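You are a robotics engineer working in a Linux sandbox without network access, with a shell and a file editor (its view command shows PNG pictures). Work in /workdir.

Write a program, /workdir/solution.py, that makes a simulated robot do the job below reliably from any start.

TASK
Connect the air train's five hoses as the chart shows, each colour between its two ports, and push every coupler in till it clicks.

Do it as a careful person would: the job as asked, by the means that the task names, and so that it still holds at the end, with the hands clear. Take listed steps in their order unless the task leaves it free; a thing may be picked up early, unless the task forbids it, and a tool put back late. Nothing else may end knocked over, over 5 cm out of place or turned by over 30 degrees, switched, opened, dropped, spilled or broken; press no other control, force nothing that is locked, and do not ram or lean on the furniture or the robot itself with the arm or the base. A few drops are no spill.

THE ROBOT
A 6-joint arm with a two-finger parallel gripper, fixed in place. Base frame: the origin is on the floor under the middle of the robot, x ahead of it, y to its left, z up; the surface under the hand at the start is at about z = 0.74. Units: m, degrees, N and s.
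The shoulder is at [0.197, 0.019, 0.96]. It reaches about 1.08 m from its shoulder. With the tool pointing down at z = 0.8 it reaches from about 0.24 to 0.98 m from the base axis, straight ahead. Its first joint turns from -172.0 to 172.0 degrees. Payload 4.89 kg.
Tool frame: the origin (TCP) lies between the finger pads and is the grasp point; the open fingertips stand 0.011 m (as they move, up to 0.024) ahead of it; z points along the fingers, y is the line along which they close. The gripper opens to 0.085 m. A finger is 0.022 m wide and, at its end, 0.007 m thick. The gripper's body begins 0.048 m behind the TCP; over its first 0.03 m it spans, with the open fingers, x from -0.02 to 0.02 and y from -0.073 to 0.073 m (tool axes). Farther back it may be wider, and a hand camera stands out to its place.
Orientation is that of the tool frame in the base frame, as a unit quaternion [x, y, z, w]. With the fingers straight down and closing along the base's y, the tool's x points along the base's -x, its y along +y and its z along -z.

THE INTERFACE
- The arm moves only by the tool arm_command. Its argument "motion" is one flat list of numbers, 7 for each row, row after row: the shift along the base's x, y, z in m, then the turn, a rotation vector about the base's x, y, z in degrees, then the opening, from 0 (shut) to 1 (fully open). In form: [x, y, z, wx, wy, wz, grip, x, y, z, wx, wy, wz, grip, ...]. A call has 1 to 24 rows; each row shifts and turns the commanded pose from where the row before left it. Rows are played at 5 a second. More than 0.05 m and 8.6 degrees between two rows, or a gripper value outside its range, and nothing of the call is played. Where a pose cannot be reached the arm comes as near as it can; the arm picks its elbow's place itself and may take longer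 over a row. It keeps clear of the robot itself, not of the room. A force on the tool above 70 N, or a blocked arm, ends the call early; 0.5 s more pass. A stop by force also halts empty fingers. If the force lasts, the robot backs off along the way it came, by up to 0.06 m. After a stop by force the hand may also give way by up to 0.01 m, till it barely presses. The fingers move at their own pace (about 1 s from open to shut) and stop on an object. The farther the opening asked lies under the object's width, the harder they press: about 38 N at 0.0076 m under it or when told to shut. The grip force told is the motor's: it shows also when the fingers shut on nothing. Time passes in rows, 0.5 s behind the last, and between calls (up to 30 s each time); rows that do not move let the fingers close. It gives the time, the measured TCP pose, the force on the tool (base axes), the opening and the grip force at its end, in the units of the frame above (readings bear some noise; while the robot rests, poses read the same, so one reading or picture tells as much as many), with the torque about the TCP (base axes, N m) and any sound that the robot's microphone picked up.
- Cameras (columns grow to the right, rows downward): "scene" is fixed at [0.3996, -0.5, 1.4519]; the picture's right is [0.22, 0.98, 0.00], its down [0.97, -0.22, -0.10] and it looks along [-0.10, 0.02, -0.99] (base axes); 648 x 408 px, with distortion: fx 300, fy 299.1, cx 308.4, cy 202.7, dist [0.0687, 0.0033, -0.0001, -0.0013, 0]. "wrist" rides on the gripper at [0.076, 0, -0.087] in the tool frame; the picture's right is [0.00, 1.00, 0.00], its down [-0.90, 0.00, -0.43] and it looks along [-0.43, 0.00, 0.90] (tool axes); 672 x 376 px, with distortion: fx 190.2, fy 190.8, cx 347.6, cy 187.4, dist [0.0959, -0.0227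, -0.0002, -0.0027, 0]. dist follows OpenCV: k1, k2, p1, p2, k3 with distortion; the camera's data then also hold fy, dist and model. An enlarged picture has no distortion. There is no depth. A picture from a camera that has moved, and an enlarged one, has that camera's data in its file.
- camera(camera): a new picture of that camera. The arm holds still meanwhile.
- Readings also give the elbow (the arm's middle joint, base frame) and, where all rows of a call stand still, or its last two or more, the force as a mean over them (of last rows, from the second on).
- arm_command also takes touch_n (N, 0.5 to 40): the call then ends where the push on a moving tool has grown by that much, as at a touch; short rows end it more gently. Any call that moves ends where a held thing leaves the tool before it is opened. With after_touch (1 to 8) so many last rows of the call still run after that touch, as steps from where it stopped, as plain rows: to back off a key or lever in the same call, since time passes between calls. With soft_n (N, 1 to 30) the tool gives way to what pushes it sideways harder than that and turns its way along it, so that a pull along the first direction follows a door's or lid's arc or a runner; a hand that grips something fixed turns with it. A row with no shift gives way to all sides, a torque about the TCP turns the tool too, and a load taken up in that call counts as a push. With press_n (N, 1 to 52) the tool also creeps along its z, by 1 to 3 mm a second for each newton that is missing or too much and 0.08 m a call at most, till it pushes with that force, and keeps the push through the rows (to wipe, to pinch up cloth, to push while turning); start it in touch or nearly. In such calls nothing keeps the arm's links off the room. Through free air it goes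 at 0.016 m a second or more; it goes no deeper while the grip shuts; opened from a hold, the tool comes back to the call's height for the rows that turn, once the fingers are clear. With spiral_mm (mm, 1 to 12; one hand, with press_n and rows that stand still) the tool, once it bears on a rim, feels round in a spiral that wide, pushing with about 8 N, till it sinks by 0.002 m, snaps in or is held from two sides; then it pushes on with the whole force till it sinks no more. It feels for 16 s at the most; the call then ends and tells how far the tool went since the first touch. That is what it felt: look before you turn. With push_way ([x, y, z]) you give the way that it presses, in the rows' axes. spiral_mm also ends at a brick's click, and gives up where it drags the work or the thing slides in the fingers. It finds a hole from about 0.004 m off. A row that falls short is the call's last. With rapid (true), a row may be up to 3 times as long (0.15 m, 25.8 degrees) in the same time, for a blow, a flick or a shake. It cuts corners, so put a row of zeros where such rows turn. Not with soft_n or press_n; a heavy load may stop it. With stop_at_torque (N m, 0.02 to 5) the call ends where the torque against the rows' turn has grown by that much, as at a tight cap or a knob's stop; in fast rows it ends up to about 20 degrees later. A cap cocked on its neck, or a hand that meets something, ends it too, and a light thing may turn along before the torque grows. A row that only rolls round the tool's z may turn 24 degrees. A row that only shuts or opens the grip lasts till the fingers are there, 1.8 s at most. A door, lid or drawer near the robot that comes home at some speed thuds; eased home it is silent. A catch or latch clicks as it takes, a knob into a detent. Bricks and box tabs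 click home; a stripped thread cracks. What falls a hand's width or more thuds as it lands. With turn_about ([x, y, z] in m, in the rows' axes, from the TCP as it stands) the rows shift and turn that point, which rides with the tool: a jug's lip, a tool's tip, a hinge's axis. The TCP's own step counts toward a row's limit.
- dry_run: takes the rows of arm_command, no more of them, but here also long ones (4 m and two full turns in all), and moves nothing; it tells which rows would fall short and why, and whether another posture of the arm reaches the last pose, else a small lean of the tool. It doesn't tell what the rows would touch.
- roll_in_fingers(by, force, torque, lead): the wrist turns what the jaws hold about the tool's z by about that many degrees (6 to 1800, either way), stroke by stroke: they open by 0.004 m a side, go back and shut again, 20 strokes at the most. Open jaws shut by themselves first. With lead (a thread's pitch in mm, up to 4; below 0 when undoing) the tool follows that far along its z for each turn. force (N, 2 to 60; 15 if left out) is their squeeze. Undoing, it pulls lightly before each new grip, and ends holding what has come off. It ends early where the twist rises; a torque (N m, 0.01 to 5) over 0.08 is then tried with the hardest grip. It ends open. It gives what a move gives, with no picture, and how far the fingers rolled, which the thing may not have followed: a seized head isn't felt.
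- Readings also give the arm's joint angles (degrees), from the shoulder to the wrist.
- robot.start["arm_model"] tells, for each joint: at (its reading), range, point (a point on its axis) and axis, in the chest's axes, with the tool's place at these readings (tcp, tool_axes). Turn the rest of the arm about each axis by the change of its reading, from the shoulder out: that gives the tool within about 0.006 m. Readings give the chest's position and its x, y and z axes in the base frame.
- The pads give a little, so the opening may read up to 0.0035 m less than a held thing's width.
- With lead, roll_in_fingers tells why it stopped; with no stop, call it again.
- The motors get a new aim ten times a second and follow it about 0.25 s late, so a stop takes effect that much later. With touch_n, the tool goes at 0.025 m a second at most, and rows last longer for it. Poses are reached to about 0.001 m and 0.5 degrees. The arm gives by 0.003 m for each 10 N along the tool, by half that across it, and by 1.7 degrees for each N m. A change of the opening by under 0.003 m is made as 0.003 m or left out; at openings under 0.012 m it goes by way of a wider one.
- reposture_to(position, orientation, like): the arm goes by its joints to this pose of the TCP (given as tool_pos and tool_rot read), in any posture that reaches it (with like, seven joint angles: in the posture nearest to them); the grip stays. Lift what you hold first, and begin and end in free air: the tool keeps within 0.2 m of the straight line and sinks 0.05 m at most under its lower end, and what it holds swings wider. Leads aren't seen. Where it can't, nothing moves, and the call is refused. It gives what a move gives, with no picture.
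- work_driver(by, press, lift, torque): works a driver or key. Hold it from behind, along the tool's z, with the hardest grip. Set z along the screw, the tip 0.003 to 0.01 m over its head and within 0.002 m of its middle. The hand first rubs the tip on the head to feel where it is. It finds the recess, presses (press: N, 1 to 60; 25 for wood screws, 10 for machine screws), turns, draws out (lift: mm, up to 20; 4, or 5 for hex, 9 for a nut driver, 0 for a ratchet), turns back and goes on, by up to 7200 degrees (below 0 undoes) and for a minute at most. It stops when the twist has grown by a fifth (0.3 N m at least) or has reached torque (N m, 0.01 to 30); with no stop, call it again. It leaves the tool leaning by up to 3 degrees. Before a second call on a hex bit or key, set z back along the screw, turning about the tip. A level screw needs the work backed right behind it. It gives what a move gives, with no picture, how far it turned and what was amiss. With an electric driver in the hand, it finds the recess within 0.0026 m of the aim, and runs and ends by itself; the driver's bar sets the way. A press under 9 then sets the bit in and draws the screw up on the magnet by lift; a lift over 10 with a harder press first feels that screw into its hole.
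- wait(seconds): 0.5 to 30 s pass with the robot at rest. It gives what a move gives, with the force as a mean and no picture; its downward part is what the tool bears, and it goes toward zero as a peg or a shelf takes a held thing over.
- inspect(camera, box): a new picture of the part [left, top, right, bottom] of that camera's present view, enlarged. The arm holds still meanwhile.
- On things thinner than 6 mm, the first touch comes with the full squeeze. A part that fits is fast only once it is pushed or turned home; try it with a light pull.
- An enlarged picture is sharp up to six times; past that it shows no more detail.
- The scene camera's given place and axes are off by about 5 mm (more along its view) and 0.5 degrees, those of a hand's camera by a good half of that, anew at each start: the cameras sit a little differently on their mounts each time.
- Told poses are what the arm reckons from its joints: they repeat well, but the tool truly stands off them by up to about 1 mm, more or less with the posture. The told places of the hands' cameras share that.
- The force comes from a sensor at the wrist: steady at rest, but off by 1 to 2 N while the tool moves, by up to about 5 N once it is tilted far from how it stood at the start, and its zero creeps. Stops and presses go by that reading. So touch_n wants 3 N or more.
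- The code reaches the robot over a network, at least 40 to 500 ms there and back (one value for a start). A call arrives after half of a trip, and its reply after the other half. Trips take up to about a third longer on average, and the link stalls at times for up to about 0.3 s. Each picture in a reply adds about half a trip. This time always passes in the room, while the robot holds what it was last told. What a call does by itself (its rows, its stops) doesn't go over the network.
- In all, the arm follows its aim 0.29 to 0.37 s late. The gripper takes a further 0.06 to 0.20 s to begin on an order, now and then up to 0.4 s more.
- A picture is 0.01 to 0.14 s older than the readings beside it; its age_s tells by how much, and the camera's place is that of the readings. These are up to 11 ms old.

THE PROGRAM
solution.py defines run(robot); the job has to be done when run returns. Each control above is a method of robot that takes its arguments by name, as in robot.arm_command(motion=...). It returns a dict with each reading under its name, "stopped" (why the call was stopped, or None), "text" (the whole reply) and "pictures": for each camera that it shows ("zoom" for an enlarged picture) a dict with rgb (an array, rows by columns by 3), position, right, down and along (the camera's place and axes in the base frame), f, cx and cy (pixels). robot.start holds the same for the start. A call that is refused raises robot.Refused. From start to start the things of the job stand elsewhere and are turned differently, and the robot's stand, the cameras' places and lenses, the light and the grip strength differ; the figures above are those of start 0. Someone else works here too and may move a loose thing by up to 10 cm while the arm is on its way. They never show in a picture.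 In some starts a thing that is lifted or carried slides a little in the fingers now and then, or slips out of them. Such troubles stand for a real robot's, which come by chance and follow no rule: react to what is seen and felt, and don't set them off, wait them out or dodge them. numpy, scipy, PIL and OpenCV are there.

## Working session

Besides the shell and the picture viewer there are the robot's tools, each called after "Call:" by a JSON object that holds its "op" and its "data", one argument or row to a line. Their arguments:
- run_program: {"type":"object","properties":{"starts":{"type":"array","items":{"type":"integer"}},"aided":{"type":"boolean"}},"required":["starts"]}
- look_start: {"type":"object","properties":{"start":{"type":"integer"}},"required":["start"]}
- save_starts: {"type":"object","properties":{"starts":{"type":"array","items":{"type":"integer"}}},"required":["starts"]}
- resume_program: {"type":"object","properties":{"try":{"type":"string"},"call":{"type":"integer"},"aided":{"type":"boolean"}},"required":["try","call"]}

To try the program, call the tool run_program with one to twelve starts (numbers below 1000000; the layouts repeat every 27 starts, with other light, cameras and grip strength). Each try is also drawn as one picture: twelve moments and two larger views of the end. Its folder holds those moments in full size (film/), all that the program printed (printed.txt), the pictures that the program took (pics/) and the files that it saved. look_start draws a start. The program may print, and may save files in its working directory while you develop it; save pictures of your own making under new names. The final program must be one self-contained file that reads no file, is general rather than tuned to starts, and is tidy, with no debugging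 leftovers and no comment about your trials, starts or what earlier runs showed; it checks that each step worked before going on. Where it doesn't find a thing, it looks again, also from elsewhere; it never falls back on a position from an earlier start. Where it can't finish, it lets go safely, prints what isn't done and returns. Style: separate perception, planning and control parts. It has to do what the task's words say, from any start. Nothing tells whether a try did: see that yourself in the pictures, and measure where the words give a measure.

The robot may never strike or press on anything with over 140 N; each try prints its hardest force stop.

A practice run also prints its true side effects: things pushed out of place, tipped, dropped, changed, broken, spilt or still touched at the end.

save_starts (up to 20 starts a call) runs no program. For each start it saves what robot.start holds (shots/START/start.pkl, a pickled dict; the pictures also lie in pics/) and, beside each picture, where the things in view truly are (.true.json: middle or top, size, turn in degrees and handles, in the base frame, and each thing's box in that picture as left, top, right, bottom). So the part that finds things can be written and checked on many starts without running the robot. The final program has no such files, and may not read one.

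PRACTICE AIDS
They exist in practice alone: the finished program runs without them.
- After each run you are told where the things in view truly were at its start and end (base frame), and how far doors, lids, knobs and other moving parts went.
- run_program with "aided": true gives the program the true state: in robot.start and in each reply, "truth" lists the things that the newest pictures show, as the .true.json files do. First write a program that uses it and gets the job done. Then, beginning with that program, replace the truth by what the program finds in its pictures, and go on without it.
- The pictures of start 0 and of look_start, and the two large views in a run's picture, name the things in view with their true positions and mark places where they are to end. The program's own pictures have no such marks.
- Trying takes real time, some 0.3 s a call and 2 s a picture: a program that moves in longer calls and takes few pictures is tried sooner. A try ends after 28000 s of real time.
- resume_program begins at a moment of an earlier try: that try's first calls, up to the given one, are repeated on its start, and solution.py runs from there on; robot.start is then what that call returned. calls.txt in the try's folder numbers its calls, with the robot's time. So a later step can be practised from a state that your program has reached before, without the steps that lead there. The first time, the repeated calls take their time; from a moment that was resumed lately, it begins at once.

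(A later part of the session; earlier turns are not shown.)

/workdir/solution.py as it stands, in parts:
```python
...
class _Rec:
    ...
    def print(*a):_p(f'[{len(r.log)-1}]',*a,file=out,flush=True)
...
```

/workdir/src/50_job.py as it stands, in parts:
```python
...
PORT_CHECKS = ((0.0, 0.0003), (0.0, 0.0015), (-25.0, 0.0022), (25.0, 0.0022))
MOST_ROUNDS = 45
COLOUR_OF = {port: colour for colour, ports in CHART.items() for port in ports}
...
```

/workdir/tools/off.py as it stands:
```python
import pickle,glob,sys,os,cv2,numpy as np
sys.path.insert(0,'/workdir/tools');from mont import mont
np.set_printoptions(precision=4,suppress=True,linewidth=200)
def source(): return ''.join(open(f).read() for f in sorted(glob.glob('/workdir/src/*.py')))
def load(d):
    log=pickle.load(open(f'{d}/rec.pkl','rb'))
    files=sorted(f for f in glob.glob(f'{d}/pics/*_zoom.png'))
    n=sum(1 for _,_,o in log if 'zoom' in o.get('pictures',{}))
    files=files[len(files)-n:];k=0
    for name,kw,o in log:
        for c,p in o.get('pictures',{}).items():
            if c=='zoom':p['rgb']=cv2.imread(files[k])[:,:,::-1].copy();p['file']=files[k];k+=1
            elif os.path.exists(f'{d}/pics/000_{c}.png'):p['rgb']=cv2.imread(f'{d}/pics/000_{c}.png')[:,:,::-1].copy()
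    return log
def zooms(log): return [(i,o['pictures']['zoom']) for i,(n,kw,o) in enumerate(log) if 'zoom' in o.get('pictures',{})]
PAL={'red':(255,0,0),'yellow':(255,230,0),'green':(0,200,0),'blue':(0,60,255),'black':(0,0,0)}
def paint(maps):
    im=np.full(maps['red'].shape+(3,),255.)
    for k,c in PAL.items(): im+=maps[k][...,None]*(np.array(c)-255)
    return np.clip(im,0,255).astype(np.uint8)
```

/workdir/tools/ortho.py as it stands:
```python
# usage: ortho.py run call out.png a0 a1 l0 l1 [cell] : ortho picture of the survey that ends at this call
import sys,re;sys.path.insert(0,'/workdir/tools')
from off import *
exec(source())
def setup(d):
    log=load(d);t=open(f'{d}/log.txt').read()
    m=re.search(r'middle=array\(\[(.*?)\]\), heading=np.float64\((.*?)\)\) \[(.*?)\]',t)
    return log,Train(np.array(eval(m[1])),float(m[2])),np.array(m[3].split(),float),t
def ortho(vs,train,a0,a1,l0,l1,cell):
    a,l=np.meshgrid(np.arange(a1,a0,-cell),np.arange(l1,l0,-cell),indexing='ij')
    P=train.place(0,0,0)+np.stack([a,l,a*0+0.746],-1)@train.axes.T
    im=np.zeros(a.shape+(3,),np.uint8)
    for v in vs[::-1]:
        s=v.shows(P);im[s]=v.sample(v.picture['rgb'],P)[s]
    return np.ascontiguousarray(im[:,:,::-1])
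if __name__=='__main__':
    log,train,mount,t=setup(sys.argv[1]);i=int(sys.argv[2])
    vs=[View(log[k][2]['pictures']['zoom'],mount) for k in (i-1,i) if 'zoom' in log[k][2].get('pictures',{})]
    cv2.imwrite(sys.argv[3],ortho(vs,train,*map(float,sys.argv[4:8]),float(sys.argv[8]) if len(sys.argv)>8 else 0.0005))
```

View /workdir/runs/035_start832694/film.png

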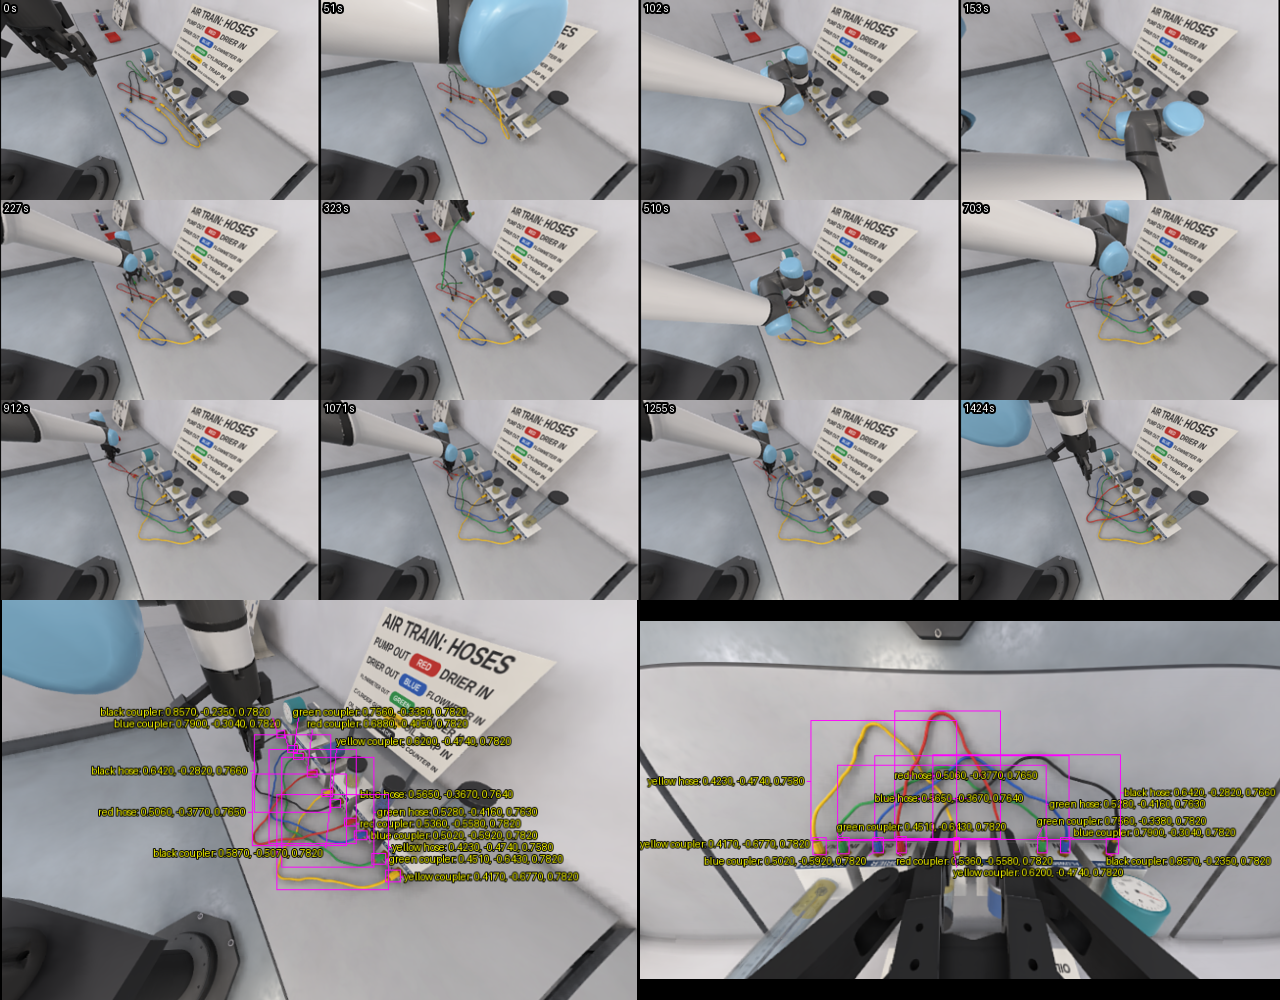

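```bash
cd /workdir; for c in 220 282 348 435 485 504; do python3 tools/ortho.py runs/035_start832694 $c /tmp/o_$c.png -0.35 0.02 -0.1 0.58 0.001; done; python3 -c "
import cv2,numpy as np
im=[cv2.imread(f'/tmp/o_{c}.png') for c in (220,282,348,435,485,504)]
cv2.imwrite('/workdir/view/o832694.png',np.vstack([np.hstack(im[i:i+2]) for i in (0,2,4)]))"
```

```text
(no output)
```

View /workdir/view/o832694.png

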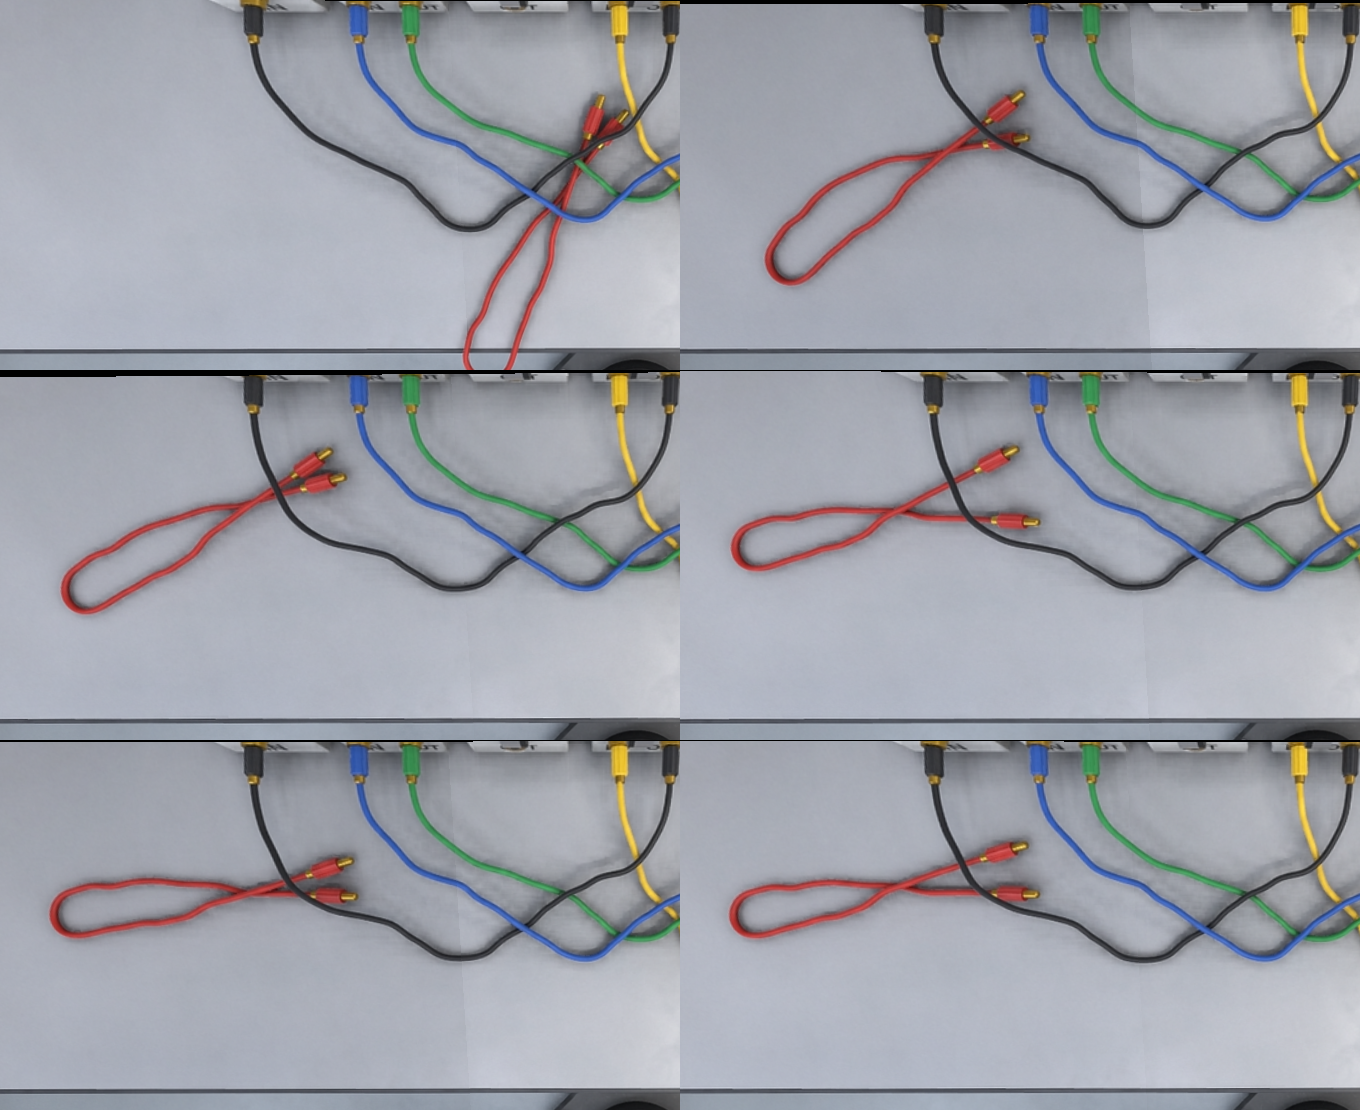

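```bash
cd /workdir; sed -i 's/^MOST_ROUNDS = 45/MOST_ROUNDS = 60/' src/50_job.py; tools/build.sh final; wc -l solution.py; grep -n -E 'DEV|print\(|open\(|pickle|truth|start[0-9]' solution.py; awk 'length>120' solution.py | wc -l; python3 -m pyflakes solution.py 2>&1 | head; grep -n '^\s*#' solution.py | cut -c1-170; cp solution.py /tmp/final_v9.py; rm -rf /tmp/src_v9; cp -r src /tmp/src_v9
python3 - <<'E'
import random
random.seed(91)
for ls in ([2,3,4,5,8,9,10,16,18,19,21,22],[23,24,26,0,1,6,7,11,12,13,14,15],[17,20,25]):
    print([27*random.randrange(10,37000)+l for l in ls])
E
```

```text
1665 solution.py
707:def footprint(gap):
735:        areas = self.covered(laid_out(footprint(gap), middles, np.array(heading))).sum(axis=-1)
769:        place = laid_out(footprint(GRASP_GAP + 0.01), self.coupler.centre, np.array(self.coupler.heading))
784:            area = self.covered(laid_out(footprint(0.0), point, np.array(train.heading))).sum()
1072:            print(f"A move was refused: {refusal}")
1646:                print(f"Trying again: {trouble}.")
1662:        print(f"Stopped: {trouble}.")
1665:    print("Not done: " + ", ".join(undone) + "." if undone else "All five hoses are connected and clicked home.")
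0
python3.13: No module named pyflakes
24:# ----------------------------------------------------------------------------
25:# 1. The job and its geometry (m, degrees, N)
26:# ----------------------------------------------------------------------------
35:# The train's build: how far each port lies to the left of the middle of the row.
48:# A coupler's parts along its axis, from the middle of its sleeve: (from, to, radius).
54:# A hose is a springy U: two stiff legs of this length, which hinge at its bend.
180:# ----------------------------------------------------------------------------
181:# 2. Perception
182:# ----------------------------------------------------------------------------
634:# ----------------------------------------------------------------------------
635:# 3. Planning
636:# ----------------------------------------------------------------------------
645:# The hand's way down with a hose that hangs from it, as (share of the way, height, tilt): from over the place
646:# for the free end to over the place for the bend, which then lands without sliding back against other hoses.
648:# From there on to the port, as (distance behind the goal, height).
1016:# ----------------------------------------------------------------------------
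1017:# 4. Control
1018:# ----------------------------------------------------------------------------
1150:# ----------------------------------------------------------------------------
1151:# 5. The job's steps
1152:# ----------------------------------------------------------------------------
1155:# Heights to carry an end at: low where its hose runs under another, else so that its bend clears the others.
1158:# A lift stops short of the pull that would draw a coupler out of its port.
1160:# The hand tips forward as it presses, so each push (force, pitch) begins with the coupler's nose up.
1163:# The looks at a port, as (turn off its axis, how far out its coupler may seem to stand).
1183:    # Getting about and looking
1263:    # Taking hold and letting go
1358:    # Remedies for an end that can't be taken where it lies. Each gets the end's surroundings
1359:    # as the survey (far) and a close view (near) show them, and tells whether it could be tried.
1454:    # Plugging in
1585:    # The whole job
[148043, 305265, 285772, 712022, 812411, 779040, 823861, 810826, 452484, 431452, 332742, 655987]
[868100, 385584, 383615, 684126, 160786, 154959, 793996, 961913, 534666, 683491, 986297, 617910]
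[665297, 968510, 764611]
```

```bash
cd /workdir; ls runs/035_start832694/film | head -3; python3 - <<'E'
import cv2,glob,numpy as np
ims=[]
for d in sorted(glob.glob('/workdir/runs/035_*')):
    f=sorted(glob.glob(d+'/film/*'))[0]
    im=cv2.imread(f);h,w=im.shape[:2]
    ims.append(cv2.resize(im[:int(h*.62),int(w*.42):],(420,280)))
cv2.imwrite('/workdir/view/charts035.png',np.vstack([np.hstack(ims[i:i+4]) for i in (0,4,8)]))
E
```

```text
00_0s.png
01_51s.png
02_102s.png
```

View /workdir/view/charts035.png

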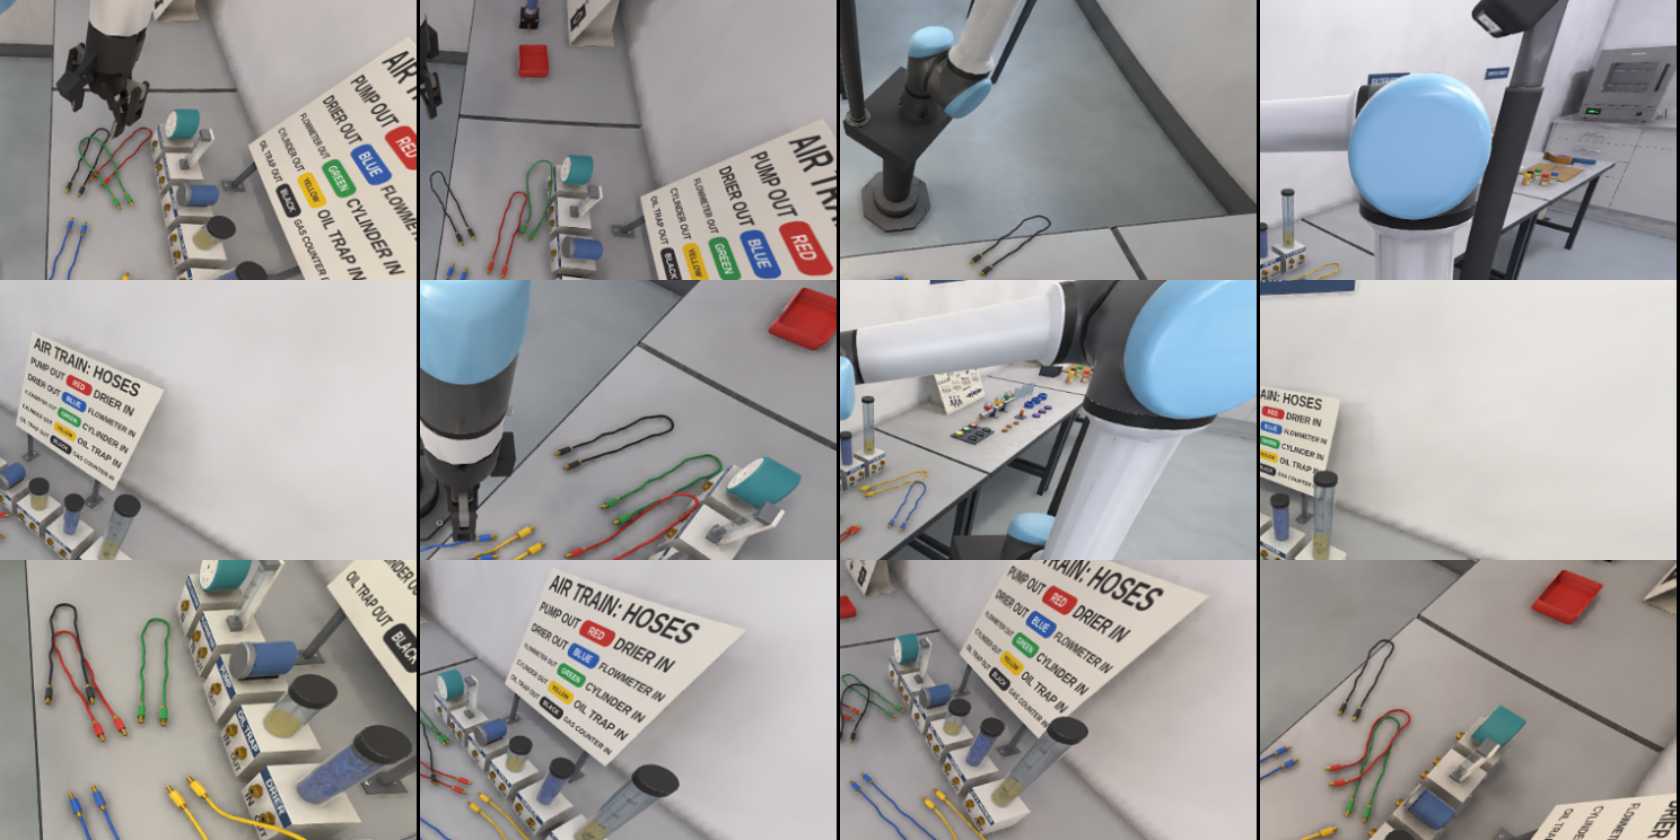

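Call:
{"op": "run_program", "data": {
  "starts": [148043,305265,285772,712022,812411,779040,823861,810826,452484,431452,332742,655987]
}}

```text
start 148043: the program ran to its end; ended at 803 s after 283 calls; force stops 0; side effects: none; picture: runs/036_start148043/film.png
truly, at the start (base frame, m): red hose middle [0.741, -0.227, 0.744]; red coupler middle [0.582, -0.244, 0.747], turned -78.0 degrees; red coupler middle [0.592, -0.284, 0.747], turned 105.0 degrees; blue hose middle [0.168, -0.536, 0.743]; blue coupler middle [0.308, -0.46, 0.747], turned -71.0 degrees; blue coupler middle [0.323, -0.499, 0.747], turned 111.0 degrees; green hose middle [0.654, -0.365, 0.744]; green coupler middle [0.518, -0.448, 0.747], turned 129.0 degrees; green coupler middle [0.544, -0.48, 0.747], turned -52.0 degrees; yellow hose middle [0.318, -0.776, 0.744]; yellow coupler middle [0.388, -0.634, 0.747], turned 167.0 degrees; yellow coupler middle [0.424, -0.656, 0.747], turned 153.0 degrees; black hose middle [0.577, -0.125, 0.744]; black coupler middle [0.47, -0.243, 0.747], turned 146.0 degrees; black coupler middle [0.505, -0.267, 0.747], turned -35.0 degrees
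truly, at the end (base frame, m): red hose middle [0.434, -0.448, 0.762]; red coupler middle [0.465, -0.629, 0.782], turned -134.0 degrees; red coupler middle [0.618, -0.476, 0.782], turned -136.0 degrees; blue hose middle [0.496, -0.438, 0.761]; blue coupler middle [0.719, -0.375, 0.782], turned -139.0 degrees; blue coupler middle [0.431, -0.663, 0.782], turned -137.0 degrees; green hose middle [0.458, -0.486, 0.764]; green coupler middle [0.38, -0.713, 0.782], turned -134.0 degrees; green coupler middle [0.685, -0.408, 0.782], turned -115.0 degrees; yellow hose middle [0.352, -0.544, 0.761]; yellow coupler middle [0.55, -0.544, 0.782], turned 48.0 degrees; yellow coupler middle [0.346, -0.747, 0.782], turned 38.0 degrees; black hose middle [0.567, -0.357, 0.759]; black coupler middle [0.516, -0.578, 0.782], turned -130.0 degrees; black coupler middle [0.787, -0.307, 0.782], turned 37.0 degrees
Trying again: no red coupler lies where one seemed to.
All five hoses are connected and clicked home.

start 305265: the program ran to its end; ended at 928 s after 333 calls; force stops 0; side effects: none; picture: runs/036_start305265/film.png
truly, at the start (base frame, m): red hose middle [0.572, -0.315, 0.744]; red coupler middle [0.451, -0.403, 0.747], turned 140.0 degrees; red coupler middle [0.47, -0.441, 0.747], turned -88.0 degrees; blue hose middle [0.176, -0.38, 0.737]; blue coupler middle [0.325, -0.326, 0.748], turned 96.0 degrees; blue coupler middle [0.334, -0.367, 0.747], turned 102.0 degrees; green hose middle [0.744, -0.268, 0.744]; green coupler middle [0.604, -0.329, 0.747], turned 110.0 degrees; green coupler middle [0.618, -0.368, 0.747], turned -72.0 degrees; yellow hose middle [0.27, -0.423, 0.745]; yellow coupler middle [0.394, -0.326, 0.747],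 turned 123.0 degrees; yellow coupler middle [0.416, -0.361, 0.747], turned -64.0 degrees; black hose middle [0.505, -0.112, 0.744]; black coupler middle [0.383, -0.215, 0.747], turned 138.0 degrees; black coupler middle [0.414, -0.243, 0.747], turned -43.0 degrees
truly, at the end (base frame, m): red hose middle [0.39, -0.426, 0.761]; red coupler middle [0.43, -0.594, 0.782], turned 45.0 degrees; red coupler middle [0.582, -0.441, 0.782], turned 15.0 degrees; blue hose middle [0.464, -0.397, 0.761]; blue coupler middle [0.684, -0.339, 0.782], turned 44.0 degrees; blue coupler middle [0.396, -0.627, 0.782], turned -153.0 degrees; green hose middle [0.421, -0.452, 0.771]; green coupler middle [0.345, -0.678, 0.782], turned 43.0 degrees; green coupler middle [0.65, -0.373, 0.782], turned -128.0 degrees; yellow hose middle [0.315, -0.506, 0.761]; yellow coupler middle [0.514, -0.509, 0.782], turned 45.0 degrees; yellow coupler middle [0.311, -0.712, 0.782], turned -36.0 degrees; black hose middle [0.528, -0.324, 0.761]; black coupler middle [0.481, -0.542, 0.782], turned -126.0 degrees; black coupler middle [0.751, -0.271, 0.782], turned -128.0 degrees
Trying again: the green hose is caught.
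All five hoses are connected and clicked home.

start 285772: the program ran to its end; ended at 797 s after 307 calls; force stops 0; side effects: none; picture: runs/036_start285772/film.png
truly, at the start (base frame, m): red hose middle [0.599, -0.299, 0.746]; red coupler middle [0.468, -0.389, 0.747], turned -47.0 degrees; red coupler middle [0.498, -0.419, 0.747], turned 138.0 degrees; blue hose middle [0.187, -0.618, 0.748]; blue coupler middle [0.191, -0.46, 0.748], turned 156.0 degrees; blue coupler middle [0.215, -0.462, 0.748], turned 164.0 degrees; green hose middle [0.754, -0.234, 0.744]; green coupler middle [0.601, -0.28, 0.747], turned 115.0 degrees; green coupler middle [0.619, -0.318, 0.747], turned -70.0 degrees; yellow hose middle [0.239, -0.573, 0.745]; yellow coupler middle [0.342, -0.454, 0.747], turned 130.0 degrees; yellow coupler middle [0.372, -0.483, 0.747], turned 131.0 degrees; black hose middle [0.543, -0.217, 0.744]; black coupler middle [0.401, -0.291, 0.747], turned 125.0 degrees; black coupler middle [0.425, -0.325, 0.747], turned -55.0 degrees
truly, at the end (base frame, m): red hose middle [0.399, -0.412, 0.759]; red coupler middle [0.43, -0.594, 0.782], turned -131.0 degrees; red coupler middle [0.582, -0.441, 0.782], turned -134.0 degrees; blue hose middle [0.46, -0.403, 0.759]; blue coupler middle [0.684, -0.339, 0.782], turned 52.0 degrees; blue coupler middle [0.396, -0.627, 0.782], turned 46.0 degrees; green hose middle [0.421, -0.45, 0.769]; green coupler middle [0.345, -0.678, 0.782], turned 32.0 degrees; green coupler middle [0.65, -0.373, 0.782], turned -134.0 degrees; yellow hose middle [0.327, -0.524, 0.762]; yellow coupler middle [0.514, -0.509, 0.782], turned -132.0 degrees; yellow coupler middle [0.311, -0.712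, 0.782], turned -135.0 degrees; black hose middle [0.529, -0.324, 0.765]; black coupler middle [0.48, -0.543, 0.782], turned 90.0 degrees; black coupler middle [0.752, -0.271, 0.782], turned -133.0 degrees
Trying again: no red coupler lies where one seemed to.
Trying again: no red coupler lies where one seemed to.
All five hoses are connected and clicked home.

start 712022: the program ran to its end; ended at 769 s after 272 calls; force stops 0; side effects: none; picture: runs/036_start712022/film.png
truly, at the start (base frame, m): red hose middle [0.581, -0.212, 0.744]; red coupler middle [0.435, -0.277, 0.747], turned -60.0 degrees; red coupler middle [0.457, -0.313, 0.747], turned 123.0 degrees; blue hose middle [0.179, -0.42, 0.744]; blue coupler middle [0.296, -0.311, 0.747], turned -55.0 degrees; blue coupler middle [0.32, -0.345, 0.747], turned 126.0 degrees; green hose middle [0.723, -0.193, 0.744]; green coupler middle [0.591, -0.282, 0.747], turned 132.0 degrees; green coupler middle [0.619, -0.313, 0.747], turned -49.0 degrees; yellow hose middle [0.314, -0.548, 0.744]; yellow coupler middle [0.398, -0.413, 0.747], turned -42.0 degrees; yellow coupler middle [0.43, -0.439, 0.747], turned 142.0 degrees; black hose middle [0.469, -0.115, 0.744]; black coupler middle [0.347, -0.218, 0.747], turned 138.0 degrees; black coupler middle [0.378, -0.246, 0.747], turned -43.0 degrees
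truly, at the end (base frame, m): red hose middle [0.401, -0.341, 0.761]; red coupler middle [0.43, -0.523, 0.782], turned -133.0 degrees; red coupler middle [0.582, -0.37, 0.782], turned -134.0 degrees; blue hose middle [0.458, -0.332, 0.769]; blue coupler middle [0.684, -0.268, 0.782], turned 47.0 degrees; blue coupler middle [0.396, -0.557, 0.782], turned -137.0 degrees; green hose middle [0.423, -0.38, 0.765]; green coupler middle [0.345, -0.607, 0.782], turned -144.0 degrees; green coupler middle [0.65, -0.302, 0.782], turned 34.0 degrees; yellow hose middle [0.313, -0.443, 0.758]; yellow coupler middle [0.514, -0.438, 0.782], turned 45.0 degrees; yellow coupler middle [0.311, -0.642, 0.782], turned 90.0 degrees; black hose middle [0.535, -0.245, 0.759]; black coupler middle [0.48, -0.472, 0.782], turned -130.0 degrees; black coupler middle [0.751, -0.2, 0.782], turned -132.0 degrees
All five hoses are connected and clicked home.

start 812411: the program ran to its end; ended at 695 s after 265 calls; force stops 0; side effects: none; picture: runs/036_start812411/film.png
truly, at the start (base frame, m): red hose middle [0.731, -0.402, 0.748]; red coupler middle [0.581, -0.452, 0.747], turned 140.0 degrees; red coupler middle [0.601, -0.488, 0.747], turned -99.0 degrees; blue hose middle [0.337, -0.454, 0.74]; blue coupler middle [0.488, -0.403, 0.747], turned 99.0 degrees; blue coupler middle [0.496, -0.444, 0.747], turned 101.0 degrees; green hose middle [0.775, -0.27, 0.744]; green coupler middle [0.705, -0.414, 0.747], turned 166.0 degrees; green coupler middle [0.745, -0.427, 0.747], turned -3.0 degrees; yellow hose middle [0.492, -0.693, 0.744]; yellow coupler middle [0.551, -0.546, 0.747], turned 168.0 degrees; yellow coupler middle [0.589, -0.565, 0.747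], turned 156.0 degrees; black hose middle [0.739, -0.159, 0.744]; black coupler middle [0.607, -0.249, 0.747], turned 132.0 degrees; black coupler middle [0.635, -0.28, 0.747], turned -49.0 degrees
truly, at the end (base frame, m): red hose middle [0.542, -0.48, 0.76]; red coupler middle [0.571, -0.664, 0.782], turned -112.0 degrees; blue hose middle [0.6, -0.472, 0.763]; blue coupler middle [0.825, -0.41, 0.782], turned 42.0 degrees; blue coupler middle [0.537, -0.698, 0.782], turned 46.0 degrees; green hose middle [0.563, -0.52, 0.77]; green coupler middle [0.486, -0.749, 0.782], turned -133.0 degrees; green coupler middle [0.792, -0.444, 0.782], turned -134.0 degrees; yellow hose middle [0.457, -0.581, 0.76]; yellow coupler middle [0.656, -0.58, 0.782], turned 49.0 degrees; yellow coupler middle [0.452, -0.783, 0.782], turned 55.0 degrees; black hose middle [0.671, -0.394, 0.765]; black coupler middle [0.622, -0.613, 0.782], turned -125.0 degrees; black coupler middle [0.893, -0.342, 0.782], turned -135.0 degrees
Trying again: the green hose is caught.
All five hoses are connected and clicked home.

start 779040: the program ran to its end; ended at 1201 s after 426 calls; force stops 0; side effects: none; picture: runs/036_start779040/film.png
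truly, at the start (base frame, m): red hose middle [0.665, -0.355, 0.744]; red coupler middle [0.594, -0.47, 0.747], turned 125.0 degrees; red coupler middle [0.617, -0.505, 0.747], turned -75.0 degrees; blue hose middle [0.312, -0.569, 0.744]; blue coupler middle [0.361, -0.417, 0.747], turned -26.0 degrees; blue coupler middle [0.399, -0.436, 0.747], turned 155.0 degrees; green hose middle [0.801, -0.233, 0.744]; green coupler middle [0.688, -0.345, 0.747], turned 143.0 degrees; green coupler middle [0.721, -0.371, 0.747], turned -38.0 degrees; yellow hose middle [0.391, -0.666, 0.744]; yellow coupler middle [0.476, -0.532, 0.747], turned -42.0 degrees; yellow coupler middle [0.508, -0.559, 0.747], turned 141.0 degrees; black hose middle [0.585, -0.259, 0.744]; black coupler middle [0.498, -0.393, 0.747], turned 155.0 degrees; black coupler middle [0.536, -0.411, 0.747], turned -26.0 degrees
truly, at the end (base frame, m): red hose middle [0.511, -0.46, 0.774]; red coupler middle [0.688, -0.476, 0.782], turned -135.0 degrees; red coupler middle [0.536, -0.629, 0.782], turned -135.0 degrees; blue hose middle [0.565, -0.438, 0.764]; blue coupler middle [0.79, -0.375, 0.782], turned -139.0 degrees; blue coupler middle [0.502, -0.662, 0.782], turned -139.0 degrees; green hose middle [0.528, -0.485, 0.764]; green coupler middle [0.451, -0.713, 0.782], turned -100.0 degrees; green coupler middle [0.756, -0.409, 0.782], turned -121.0 degrees; yellow hose middle [0.42, -0.547, 0.758]; yellow coupler middle [0.62, -0.544, 0.782], turned 54.0 degrees; yellow coupler middle [0.417, -0.748, 0.782], turned -142.0 degrees; black hose middle [0.638, -0.357, 0.758]; black coupler middle [0.587, -0.577, 0.782], turned -100.0 degrees; black coupler middle [0.858, -0.307, 0.782], turned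 -123.0 degrees
Trying again: the red coupler didn't go into drier in.
Trying again: the red coupler didn't go into drier in.
Trying again: the red coupler didn't go into drier in.
All five hoses are connected and clicked home.

start 823861: the program ran to its end; ended at 704 s after 256 calls; force stops 0; side effects: none; picture: runs/036_start823861/film.png
truly, at the start (base frame, m): red hose middle [0.734, -0.16, 0.744]; red coupler middle [0.601, -0.248, 0.748], turned 140.0 degrees; red coupler middle [0.629, -0.28, 0.747], turned 134.0 degrees; blue hose middle [0.293, -0.394, 0.743]; blue coupler middle [0.431, -0.314, 0.747], turned 113.0 degrees; blue coupler middle [0.447, -0.353, 0.747], turned 113.0 degrees; green hose middle [0.678, -0.363, 0.744]; green coupler middle [0.542, -0.445, 0.747], turned 129.0 degrees; green coupler middle [0.568, -0.478, 0.747], turned -52.0 degrees; yellow hose middle [0.325, -0.6, 0.744]; yellow coupler middle [0.438, -0.487, 0.747], turned -55.0 degrees; yellow coupler middle [0.463, -0.521, 0.747], turned 129.0 degrees; black hose middle [0.562, -0.243, 0.744]; black coupler middle [0.554, -0.332, 0.747], turned 101.0 degrees; black coupler middle [0.562, -0.373, 0.747], turned -80.0 degrees
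truly, at the end (base frame, m): red hose middle [0.471, -0.413, 0.76]; red coupler middle [0.5, -0.594, 0.782], turned -128.0 degrees; red coupler middle [0.653, -0.441, 0.782], turned -133.0 degrees; blue hose middle [0.531, -0.404, 0.759]; blue coupler middle [0.755, -0.339, 0.782], turned -138.0 degrees; blue coupler middle [0.466, -0.627, 0.782], turned 46.0 degrees; green hose middle [0.494, -0.451, 0.762]; green coupler middle [0.416, -0.678, 0.782], turned -133.0 degrees; green coupler middle [0.721, -0.373, 0.782], turned 40.0 degrees; yellow hose middle [0.385, -0.511, 0.76]; yellow coupler middle [0.585, -0.509, 0.782], turned -140.0 degrees; yellow coupler middle [0.382, -0.712, 0.782], turned -136.0 degrees; black hose middle [0.595, -0.345, 0.769]; black coupler middle [0.551, -0.543, 0.782], turned 45.0 degrees; black coupler middle [0.822, -0.271, 0.782], turned -136.0 degrees
All five hoses are connected and clicked home.

start 810826: the program ran to its end; ended at 919 s after 340 calls; force stops 0; side effects: none; picture: runs/036_start810826/film.png
truly, at the start (base frame, m): red hose middle [0.474, -0.335, 0.744]; red coupler middle [0.41, -0.432, 0.747], turned 106.0 degrees; red coupler middle [0.421, -0.473, 0.747], turned 112.0 degrees; blue hose middle [0.113, -0.377, 0.735]; blue coupler middle [0.252, -0.3, 0.748], turned 107.0 degrees; blue coupler middle [0.267, -0.341, 0.747], turned 109.0 degrees; green hose middle [0.657, -0.255, 0.744]; green coupler middle [0.506, -0.306, 0.747], turned 118.0 degrees; green coupler middle [0.525, -0.344, 0.747], turned -64.0 degrees; yellow hose middle [0.218, -0.614, 0.744]; yellow coupler middle [0.24, -0.457, 0.747], turned -18.0 degrees; yellow coupler middle [0.281, -0.468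, 0.747], turned 165.0 degrees; black hose middle [0.478, -0.135, 0.744]; black coupler middle [0.342, -0.218, 0.747], turned 129.0 degrees; black coupler middle [0.368, -0.25, 0.747], turned -51.0 degrees
truly, at the end (base frame, m): red hose middle [0.313, -0.447, 0.762]; red coupler middle [0.359, -0.594, 0.782], turned 33.0 degrees; red coupler middle [0.512, -0.441, 0.782], turned 46.0 degrees; blue hose middle [0.388, -0.404, 0.76]; blue coupler middle [0.613, -0.339, 0.782], turned 48.0 degrees; blue coupler middle [0.325, -0.627, 0.782], turned 46.0 degrees; green hose middle [0.351, -0.45, 0.769]; green coupler middle [0.274, -0.678, 0.782], turned 43.0 degrees; green coupler middle [0.579, -0.373, 0.782], turned -137.0 degrees; yellow hose middle [0.244, -0.511, 0.76]; yellow coupler middle [0.443, -0.509, 0.782], turned -170.0 degrees; yellow coupler middle [0.24, -0.712, 0.782], turned -144.0 degrees; black hose middle [0.463, -0.32, 0.761]; black coupler middle [0.41, -0.542, 0.782], turned -78.0 degrees; black coupler middle [0.681, -0.271, 0.782], turned -135.0 degrees
Trying again: the fingers came down on something.
Trying again: the green coupler didn't go into flowmeter out.
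Trying again: the green coupler didn't go into flowmeter out.
All five hoses are connected and clicked home.

start 452484: the program ran to its end; ended at 789 s after 263 calls; force stops 0; side effects: none; picture: runs/036_start452484/film.png
truly, at the start (base frame, m): red hose middle [0.673, -0.302, 0.744]; red coupler middle [0.534, -0.381, 0.747], turned -89.0 degrees; red coupler middle [0.56, -0.414, 0.747], turned 130.0 degrees; blue hose middle [0.325, -0.432, 0.744]; blue coupler middle [0.399, -0.291, 0.747], turned -36.0 degrees; blue coupler middle [0.433, -0.315, 0.747], turned 145.0 degrees; green hose middle [0.843, -0.205, 0.745]; green coupler middle [0.699, -0.272, 0.748], turned 15.0 degrees; green coupler middle [0.722, -0.309, 0.747], turned 124.0 degrees; yellow hose middle [0.371, -0.664, 0.744]; yellow coupler middle [0.406, -0.51, 0.747], turned 177.0 degrees; yellow coupler middle [0.446, -0.523, 0.747], turned 165.0 degrees; black hose middle [0.587, -0.093, 0.743]; black coupler middle [0.484, -0.215, 0.747], turned -33.0 degrees; black coupler middle [0.52, -0.238, 0.747], turned -33.0 degrees
truly, at the end (base frame, m): red hose middle [0.472, -0.411, 0.76]; red coupler middle [0.5, -0.594, 0.782], turned 42.0 degrees; blue hose middle [0.531, -0.403, 0.762]; blue coupler middle [0.755, -0.339, 0.782], turned 55.0 degrees; blue coupler middle [0.466, -0.627, 0.782], turned 47.0 degrees; green hose middle [0.492, -0.45, 0.77]; green coupler middle [0.416, -0.678, 0.782], turned -135.0 degrees; green coupler middle [0.721, -0.373, 0.782], turned -133.0 degrees; yellow hose middle [0.386, -0.51, 0.76]; yellow coupler middle [0.382, -0.712, 0.782], turned -154.0 degrees; black hose middle [0.601, -0.323, 0.759]; black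 coupler middle [0.822, -0.271, 0.782], turned -131.0 degrees
Trying again: the red coupler slipped out.
All five hoses are connected and clicked home.

start 431452: the program ran to its end; ended at 752 s after 290 calls; force stops 0; side effects: none; picture: runs/036_start431452/film.png
truly, at the start (base frame, m): red hose middle [0.543, -0.193, 0.744]; red coupler middle [0.41, -0.28, 0.747], turned -51.0 degrees; red coupler middle [0.437, -0.311, 0.747], turned 132.0 degrees; blue hose middle [0.138, -0.579, 0.744]; blue coupler middle [0.156, -0.421, 0.747], turned -14.0 degrees; blue coupler middle [0.197, -0.431, 0.747], turned 167.0 degrees; green hose middle [0.633, -0.263, 0.744]; green coupler middle [0.496, -0.344, 0.747], turned 128.0 degrees; green coupler middle [0.522, -0.377, 0.747], turned -52.0 degrees; yellow hose middle [0.234, -0.697, 0.765]; yellow coupler middle [0.284, -0.563, 0.747], turned 174.0 degrees; yellow coupler middle [0.326, -0.569, 0.747], turned 173.0 degrees; black hose middle [0.399, -0.231, 0.744]; black coupler middle [0.259, -0.295, 0.747], turned 113.0 degrees; black coupler middle [0.274, -0.334, 0.747], turned -69.0 degrees
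truly, at the end (base frame, m): red hose middle [0.296, -0.447, 0.758]; red coupler middle [0.323, -0.629, 0.782], turned 44.0 degrees; red coupler middle [0.476, -0.476, 0.782], turned -113.0 degrees; blue hose middle [0.353, -0.437, 0.768]; blue coupler middle [0.578, -0.375, 0.782], turned -151.0 degrees; blue coupler middle [0.289, -0.663, 0.782], turned -134.0 degrees; green hose middle [0.317, -0.487, 0.762]; green coupler middle [0.239, -0.714, 0.782], turned -131.0 degrees; green coupler middle [0.544, -0.409, 0.782], turned -133.0 degrees; yellow hose middle [0.215, -0.538, 0.768]; yellow coupler middle [0.408, -0.544, 0.782], turned 68.0 degrees; yellow coupler middle [0.205, -0.748, 0.782], turned -139.0 degrees; black hose middle [0.422, -0.359, 0.762]; black coupler middle [0.374, -0.578, 0.782], turned -132.0 degrees; black coupler middle [0.646, -0.307, 0.782], turned 40.0 degrees
Trying again: no blue coupler lies where one seemed to.
Trying again: the blue hose slipped out.
All five hoses are connected and clicked home.

start 332742: the program ran to its end; ended at 785 s after 276 calls; force stops 0; side effects: none; picture: runs/036_start332742/film.png
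truly, at the start (base frame, m): red hose middle [0.619, -0.301, 0.744]; red coupler middle [0.51, -0.414, 0.747], turned -34.0 degrees; red coupler middle [0.541, -0.442, 0.747], turned 151.0 degrees; blue hose middle [0.173, -0.555, 0.744]; blue coupler middle [0.239, -0.408, 0.747], turned -32.0 degrees; blue coupler middle [0.285, -0.442, 0.747], turned 147.0 degrees; green hose middle [0.695, -0.227, 0.745]; green coupler middle [0.584, -0.341, 0.747], turned 142.0 degrees; green coupler middle [0.614, -0.365, 0.747], turned 143.0 degrees; yellow hose middle [0.292, -0.452, 0.745]; yellow coupler middle [0.393, -0.328, 0.747], turned 132.0 degrees; yellow coupler middle [0.421, -0.36, 0.747], turned 135.0 degrees; black hose middle [0.554, -0.021, 0.74]; black coupler middle [0.482, -0.163, 0.747], turned -16.0 degrees; black coupler middle [0.522, -0.177, 0.747], turned -19.0 degrees
truly, at the end (base frame, m): red hose middle [0.434, -0.378, 0.762]; red coupler middle [0.465, -0.558, 0.782], turned -129.0 degrees; red coupler middle [0.618, -0.406, 0.782], turned -133.0 degrees; blue hose middle [0.495, -0.368, 0.763]; blue coupler middle [0.719, -0.304, 0.782], turned 50.0 degrees; blue coupler middle [0.431, -0.592, 0.782], turned -139.0 degrees; green hose middle [0.458, -0.416, 0.765]; green coupler middle [0.38, -0.643, 0.782], turned -134.0 degrees; green coupler middle [0.685, -0.338, 0.782], turned -134.0 degrees; yellow hose middle [0.349, -0.477, 0.759]; yellow coupler middle [0.549, -0.474, 0.782], turned 46.0 degrees; yellow coupler middle [0.346, -0.677, 0.782], turned 47.0 degrees; black hose middle [0.567, -0.287, 0.759]; black coupler middle [0.516, -0.507, 0.782], turned 26.0 degrees; black coupler middle [0.787, -0.236, 0.782], turned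 44.0 degrees
All five hoses are connected and clicked home.

start 655987: the program ran to its end; ended at 658 s after 238 calls; force stops 0; side effects: none; picture: runs/036_start655987/film.png
truly, at the start (base frame, m): red hose middle [0.583, -0.291, 0.744]; red coupler middle [0.479, -0.412, 0.747], turned -34.0 degrees; red coupler middle [0.515, -0.435, 0.747], turned 148.0 degrees; blue hose middle [0.274, -0.568, 0.744]; blue coupler middle [0.33, -0.419, 0.747], turned -29.0 degrees; blue coupler middle [0.367, -0.439, 0.747], turned 152.0 degrees; green hose middle [0.651, -0.342, 0.744]; green coupler middle [0.552, -0.467, 0.747], turned 149.0 degrees; green coupler middle [0.588, -0.488, 0.747], turned -31.0 degrees; yellow hose middle [0.348, -0.709, 0.744]; yellow coupler middle [0.432, -0.577, 0.747], turned -55.0 degrees; yellow coupler middle [0.467, -0.6, 0.747], turned 150.0 degrees; black hose middle [0.558, -0.08, 0.738]; black coupler middle [0.483, -0.22, 0.748], turned -15.0 degrees; black coupler middle [0.522, -0.234, 0.747], turned -19.0 degrees
truly, at the end (base frame, m): red hose middle [0.433, -0.449, 0.762]; red coupler middle [0.465, -0.629, 0.782], turned -132.0 degrees; red coupler middle [0.618, -0.476, 0.782], turned -139.0 degrees; blue hose middle [0.495, -0.438, 0.763]; blue coupler middle [0.719, -0.374, 0.782], turned 87.0 degrees; blue coupler middle [0.431, -0.663, 0.782], turned 47.0 degrees; green hose middle [0.458, -0.487, 0.765]; green coupler middle [0.38, -0.714, 0.782], turned -19.0 degrees; green coupler middle [0.685, -0.408, 0.782], turned -133.0 degrees; yellow hose middle [0.353, -0.544, 0.758]; yellow coupler middle [0.55, -0.544, 0.782], turned -140.0 degrees; yellow coupler middle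 [0.346, -0.748, 0.782], turned -151.0 degrees; black hose middle [0.568, -0.357, 0.759]; black coupler middle [0.516, -0.578, 0.782], turned 42.0 degrees; black coupler middle [0.787, -0.307, 0.782], turned 45.0 degrees
All five hoses are connected and clicked home.
```

```bash
cd /workdir; for s in 812411 452484 779040; do ls runs/036_start$s/pics | grep zoom | grep png | tail -14 | tr '\n' ' '; echo; done; tail -32 runs/036_start452484/calls.txt | cut -c1-110; python3 - <<'E'
import cv2,glob,numpy as np
rows=[]
for s in (812411,452484,779040,810826):
    fs=sorted(glob.glob(f'/workdir/runs/036_start{s}/pics/*zoom*.png'))[-10:]
    ims=[]
    for f in fs:
        im=cv2.imread(f);h,w=im.shape[:2]
        ims.append(cv2.resize(im[:,int(w*.32):int(w*.68)],(160,250)))
    rows.append(np.hstack(ims))
cv2.imwrite('/workdir/view/ports036.png',np.vstack(rows))
E
```

```text
268_zoom.png 269_zoom.png 271_zoom.png 280_zoom.png 286_zoom.png 288_zoom.png 290_zoom.png 292_zoom.png 294_zoom.png 296_zoom.png 299_zoom.png 301_zoom.png 303_zoom.png 305_zoom.png 
269_zoom.png 270_zoom.png 272_zoom.png 280_zoom.png 287_zoom.png 289_zoom.png 291_zoom.png 293_zoom.png 295_zoom.png 297_zoom.png 299_zoom.png 301_zoom.png 303_zoom.png 305_zoom.png 
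439_zoom.png 440_zoom.png 443_zoom.png 450_zoom.png 456_zoom.png 458_zoom.png 460_zoom.png 462_zoom.png 464_zoom.png 466_zoom.png 468_zoom.png 471_zoom.png 473_zoom.png 475_zoom.png 
232 732.0 s arm_command
233 734.1 s arm_command
234 739.9 s arm_command
235 741.1 s arm_command
236 741.5 s inspect
237 743.7 s arm_command
238 750.2 s arm_command
239 751.6 s arm_command
240 753.0 s arm_command
241 757.4 s arm_command
242 757.7 s inspect
243 760.0 s arm_command
244 760.3 s inspect
245 762.9 s arm_command
246 763.2 s inspect
247 765.5 s arm_command
248 765.8 s inspect
249 768.3 s arm_command
250 768.6 s inspect
251 771.0 s arm_command
252 771.3 s inspect
253 773.8 s arm_command
254 774.1 s inspect
255 776.6 s arm_command
256 776.9 s inspect
257 779.2 s arm_command
258 779.6 s inspect
259 782.2 s arm_command
260 782.5 s inspect
261 784.0 s arm_command
262 785.2 s arm_command
263 788.8 s arm_command
```

View /workdir/view/ports036.png

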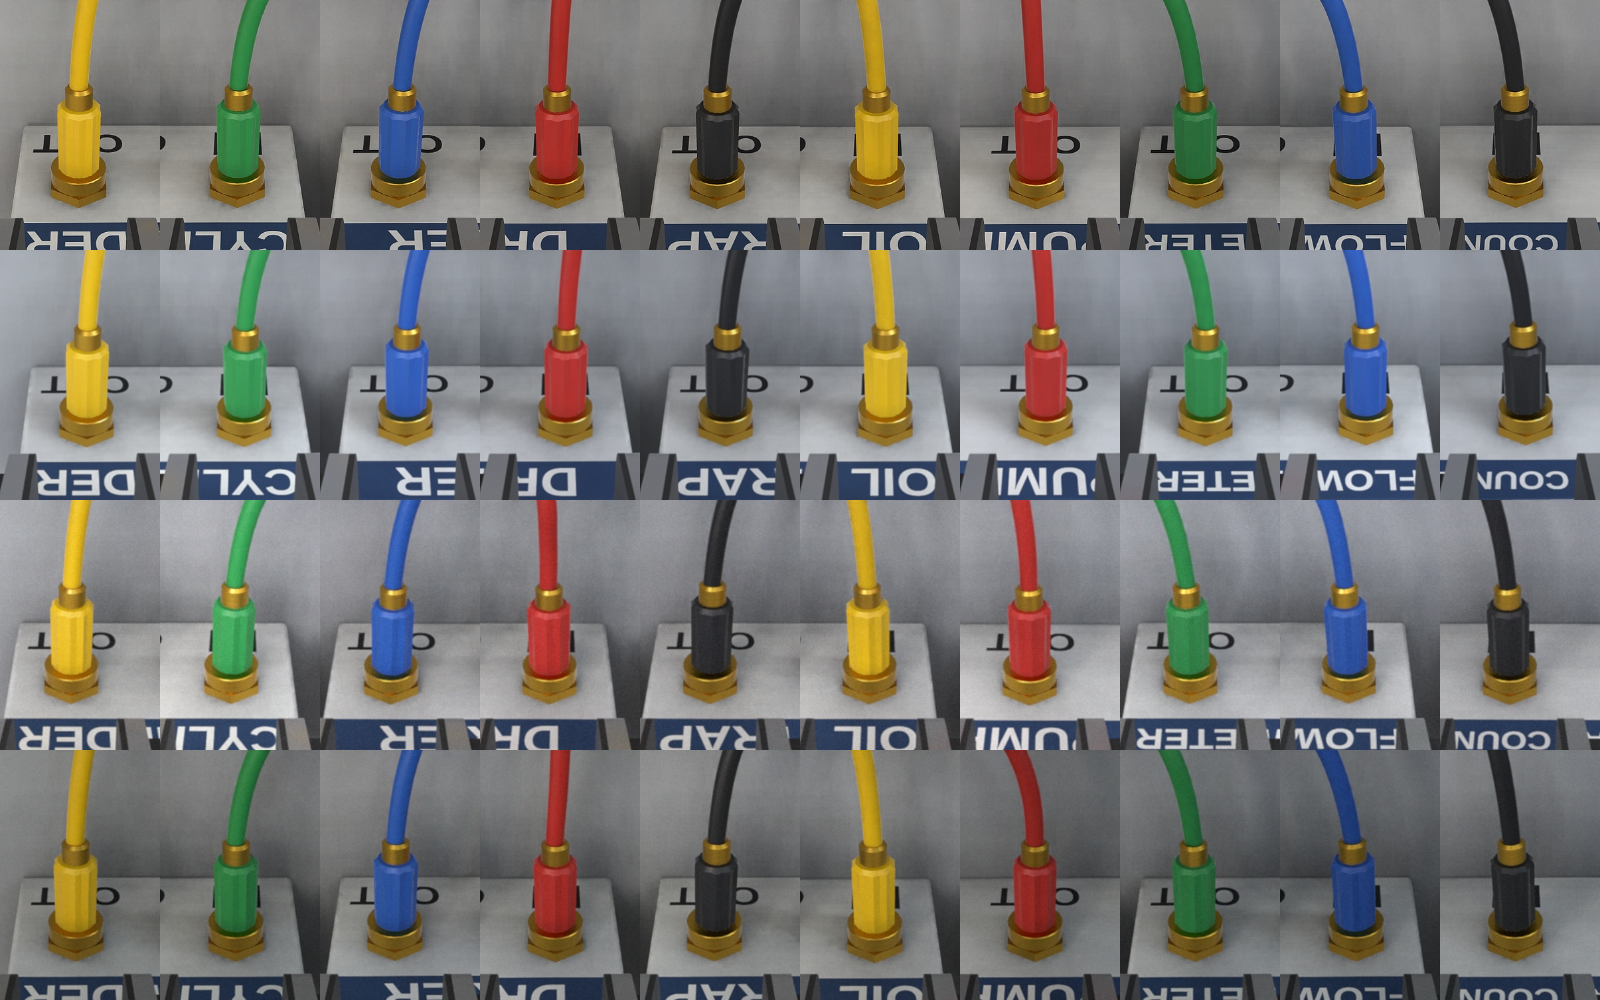

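```bash
cd /workdir; python3 - <<'E'
import cv2,glob,numpy as np,json
for s,lo,hi in ((779040,270,455),):
    fs=[f for f in sorted(glob.glob(f'/workdir/runs/036_start{s}/pics/*zoom*.png')) if lo<=int(f.split('/')[-1][:3])<=hi]
    print(len(fs))
    ims=[]
    for f in fs:
        im=cv2.resize(cv2.imread(f),(266,150));cv2.putText(im,f.split('/')[-1][:3],(2,14),0,0.5,(0,255,255),1);ims.append(im)
    while len(ims)%6:ims.append(ims[0]*0)
    cv2.imwrite(f'/workdir/view/seq{s}.png',np.vstack([np.hstack(ims[i:i+6]) for i in range(0,len(ims),6)]))
E
```

```text
37
```

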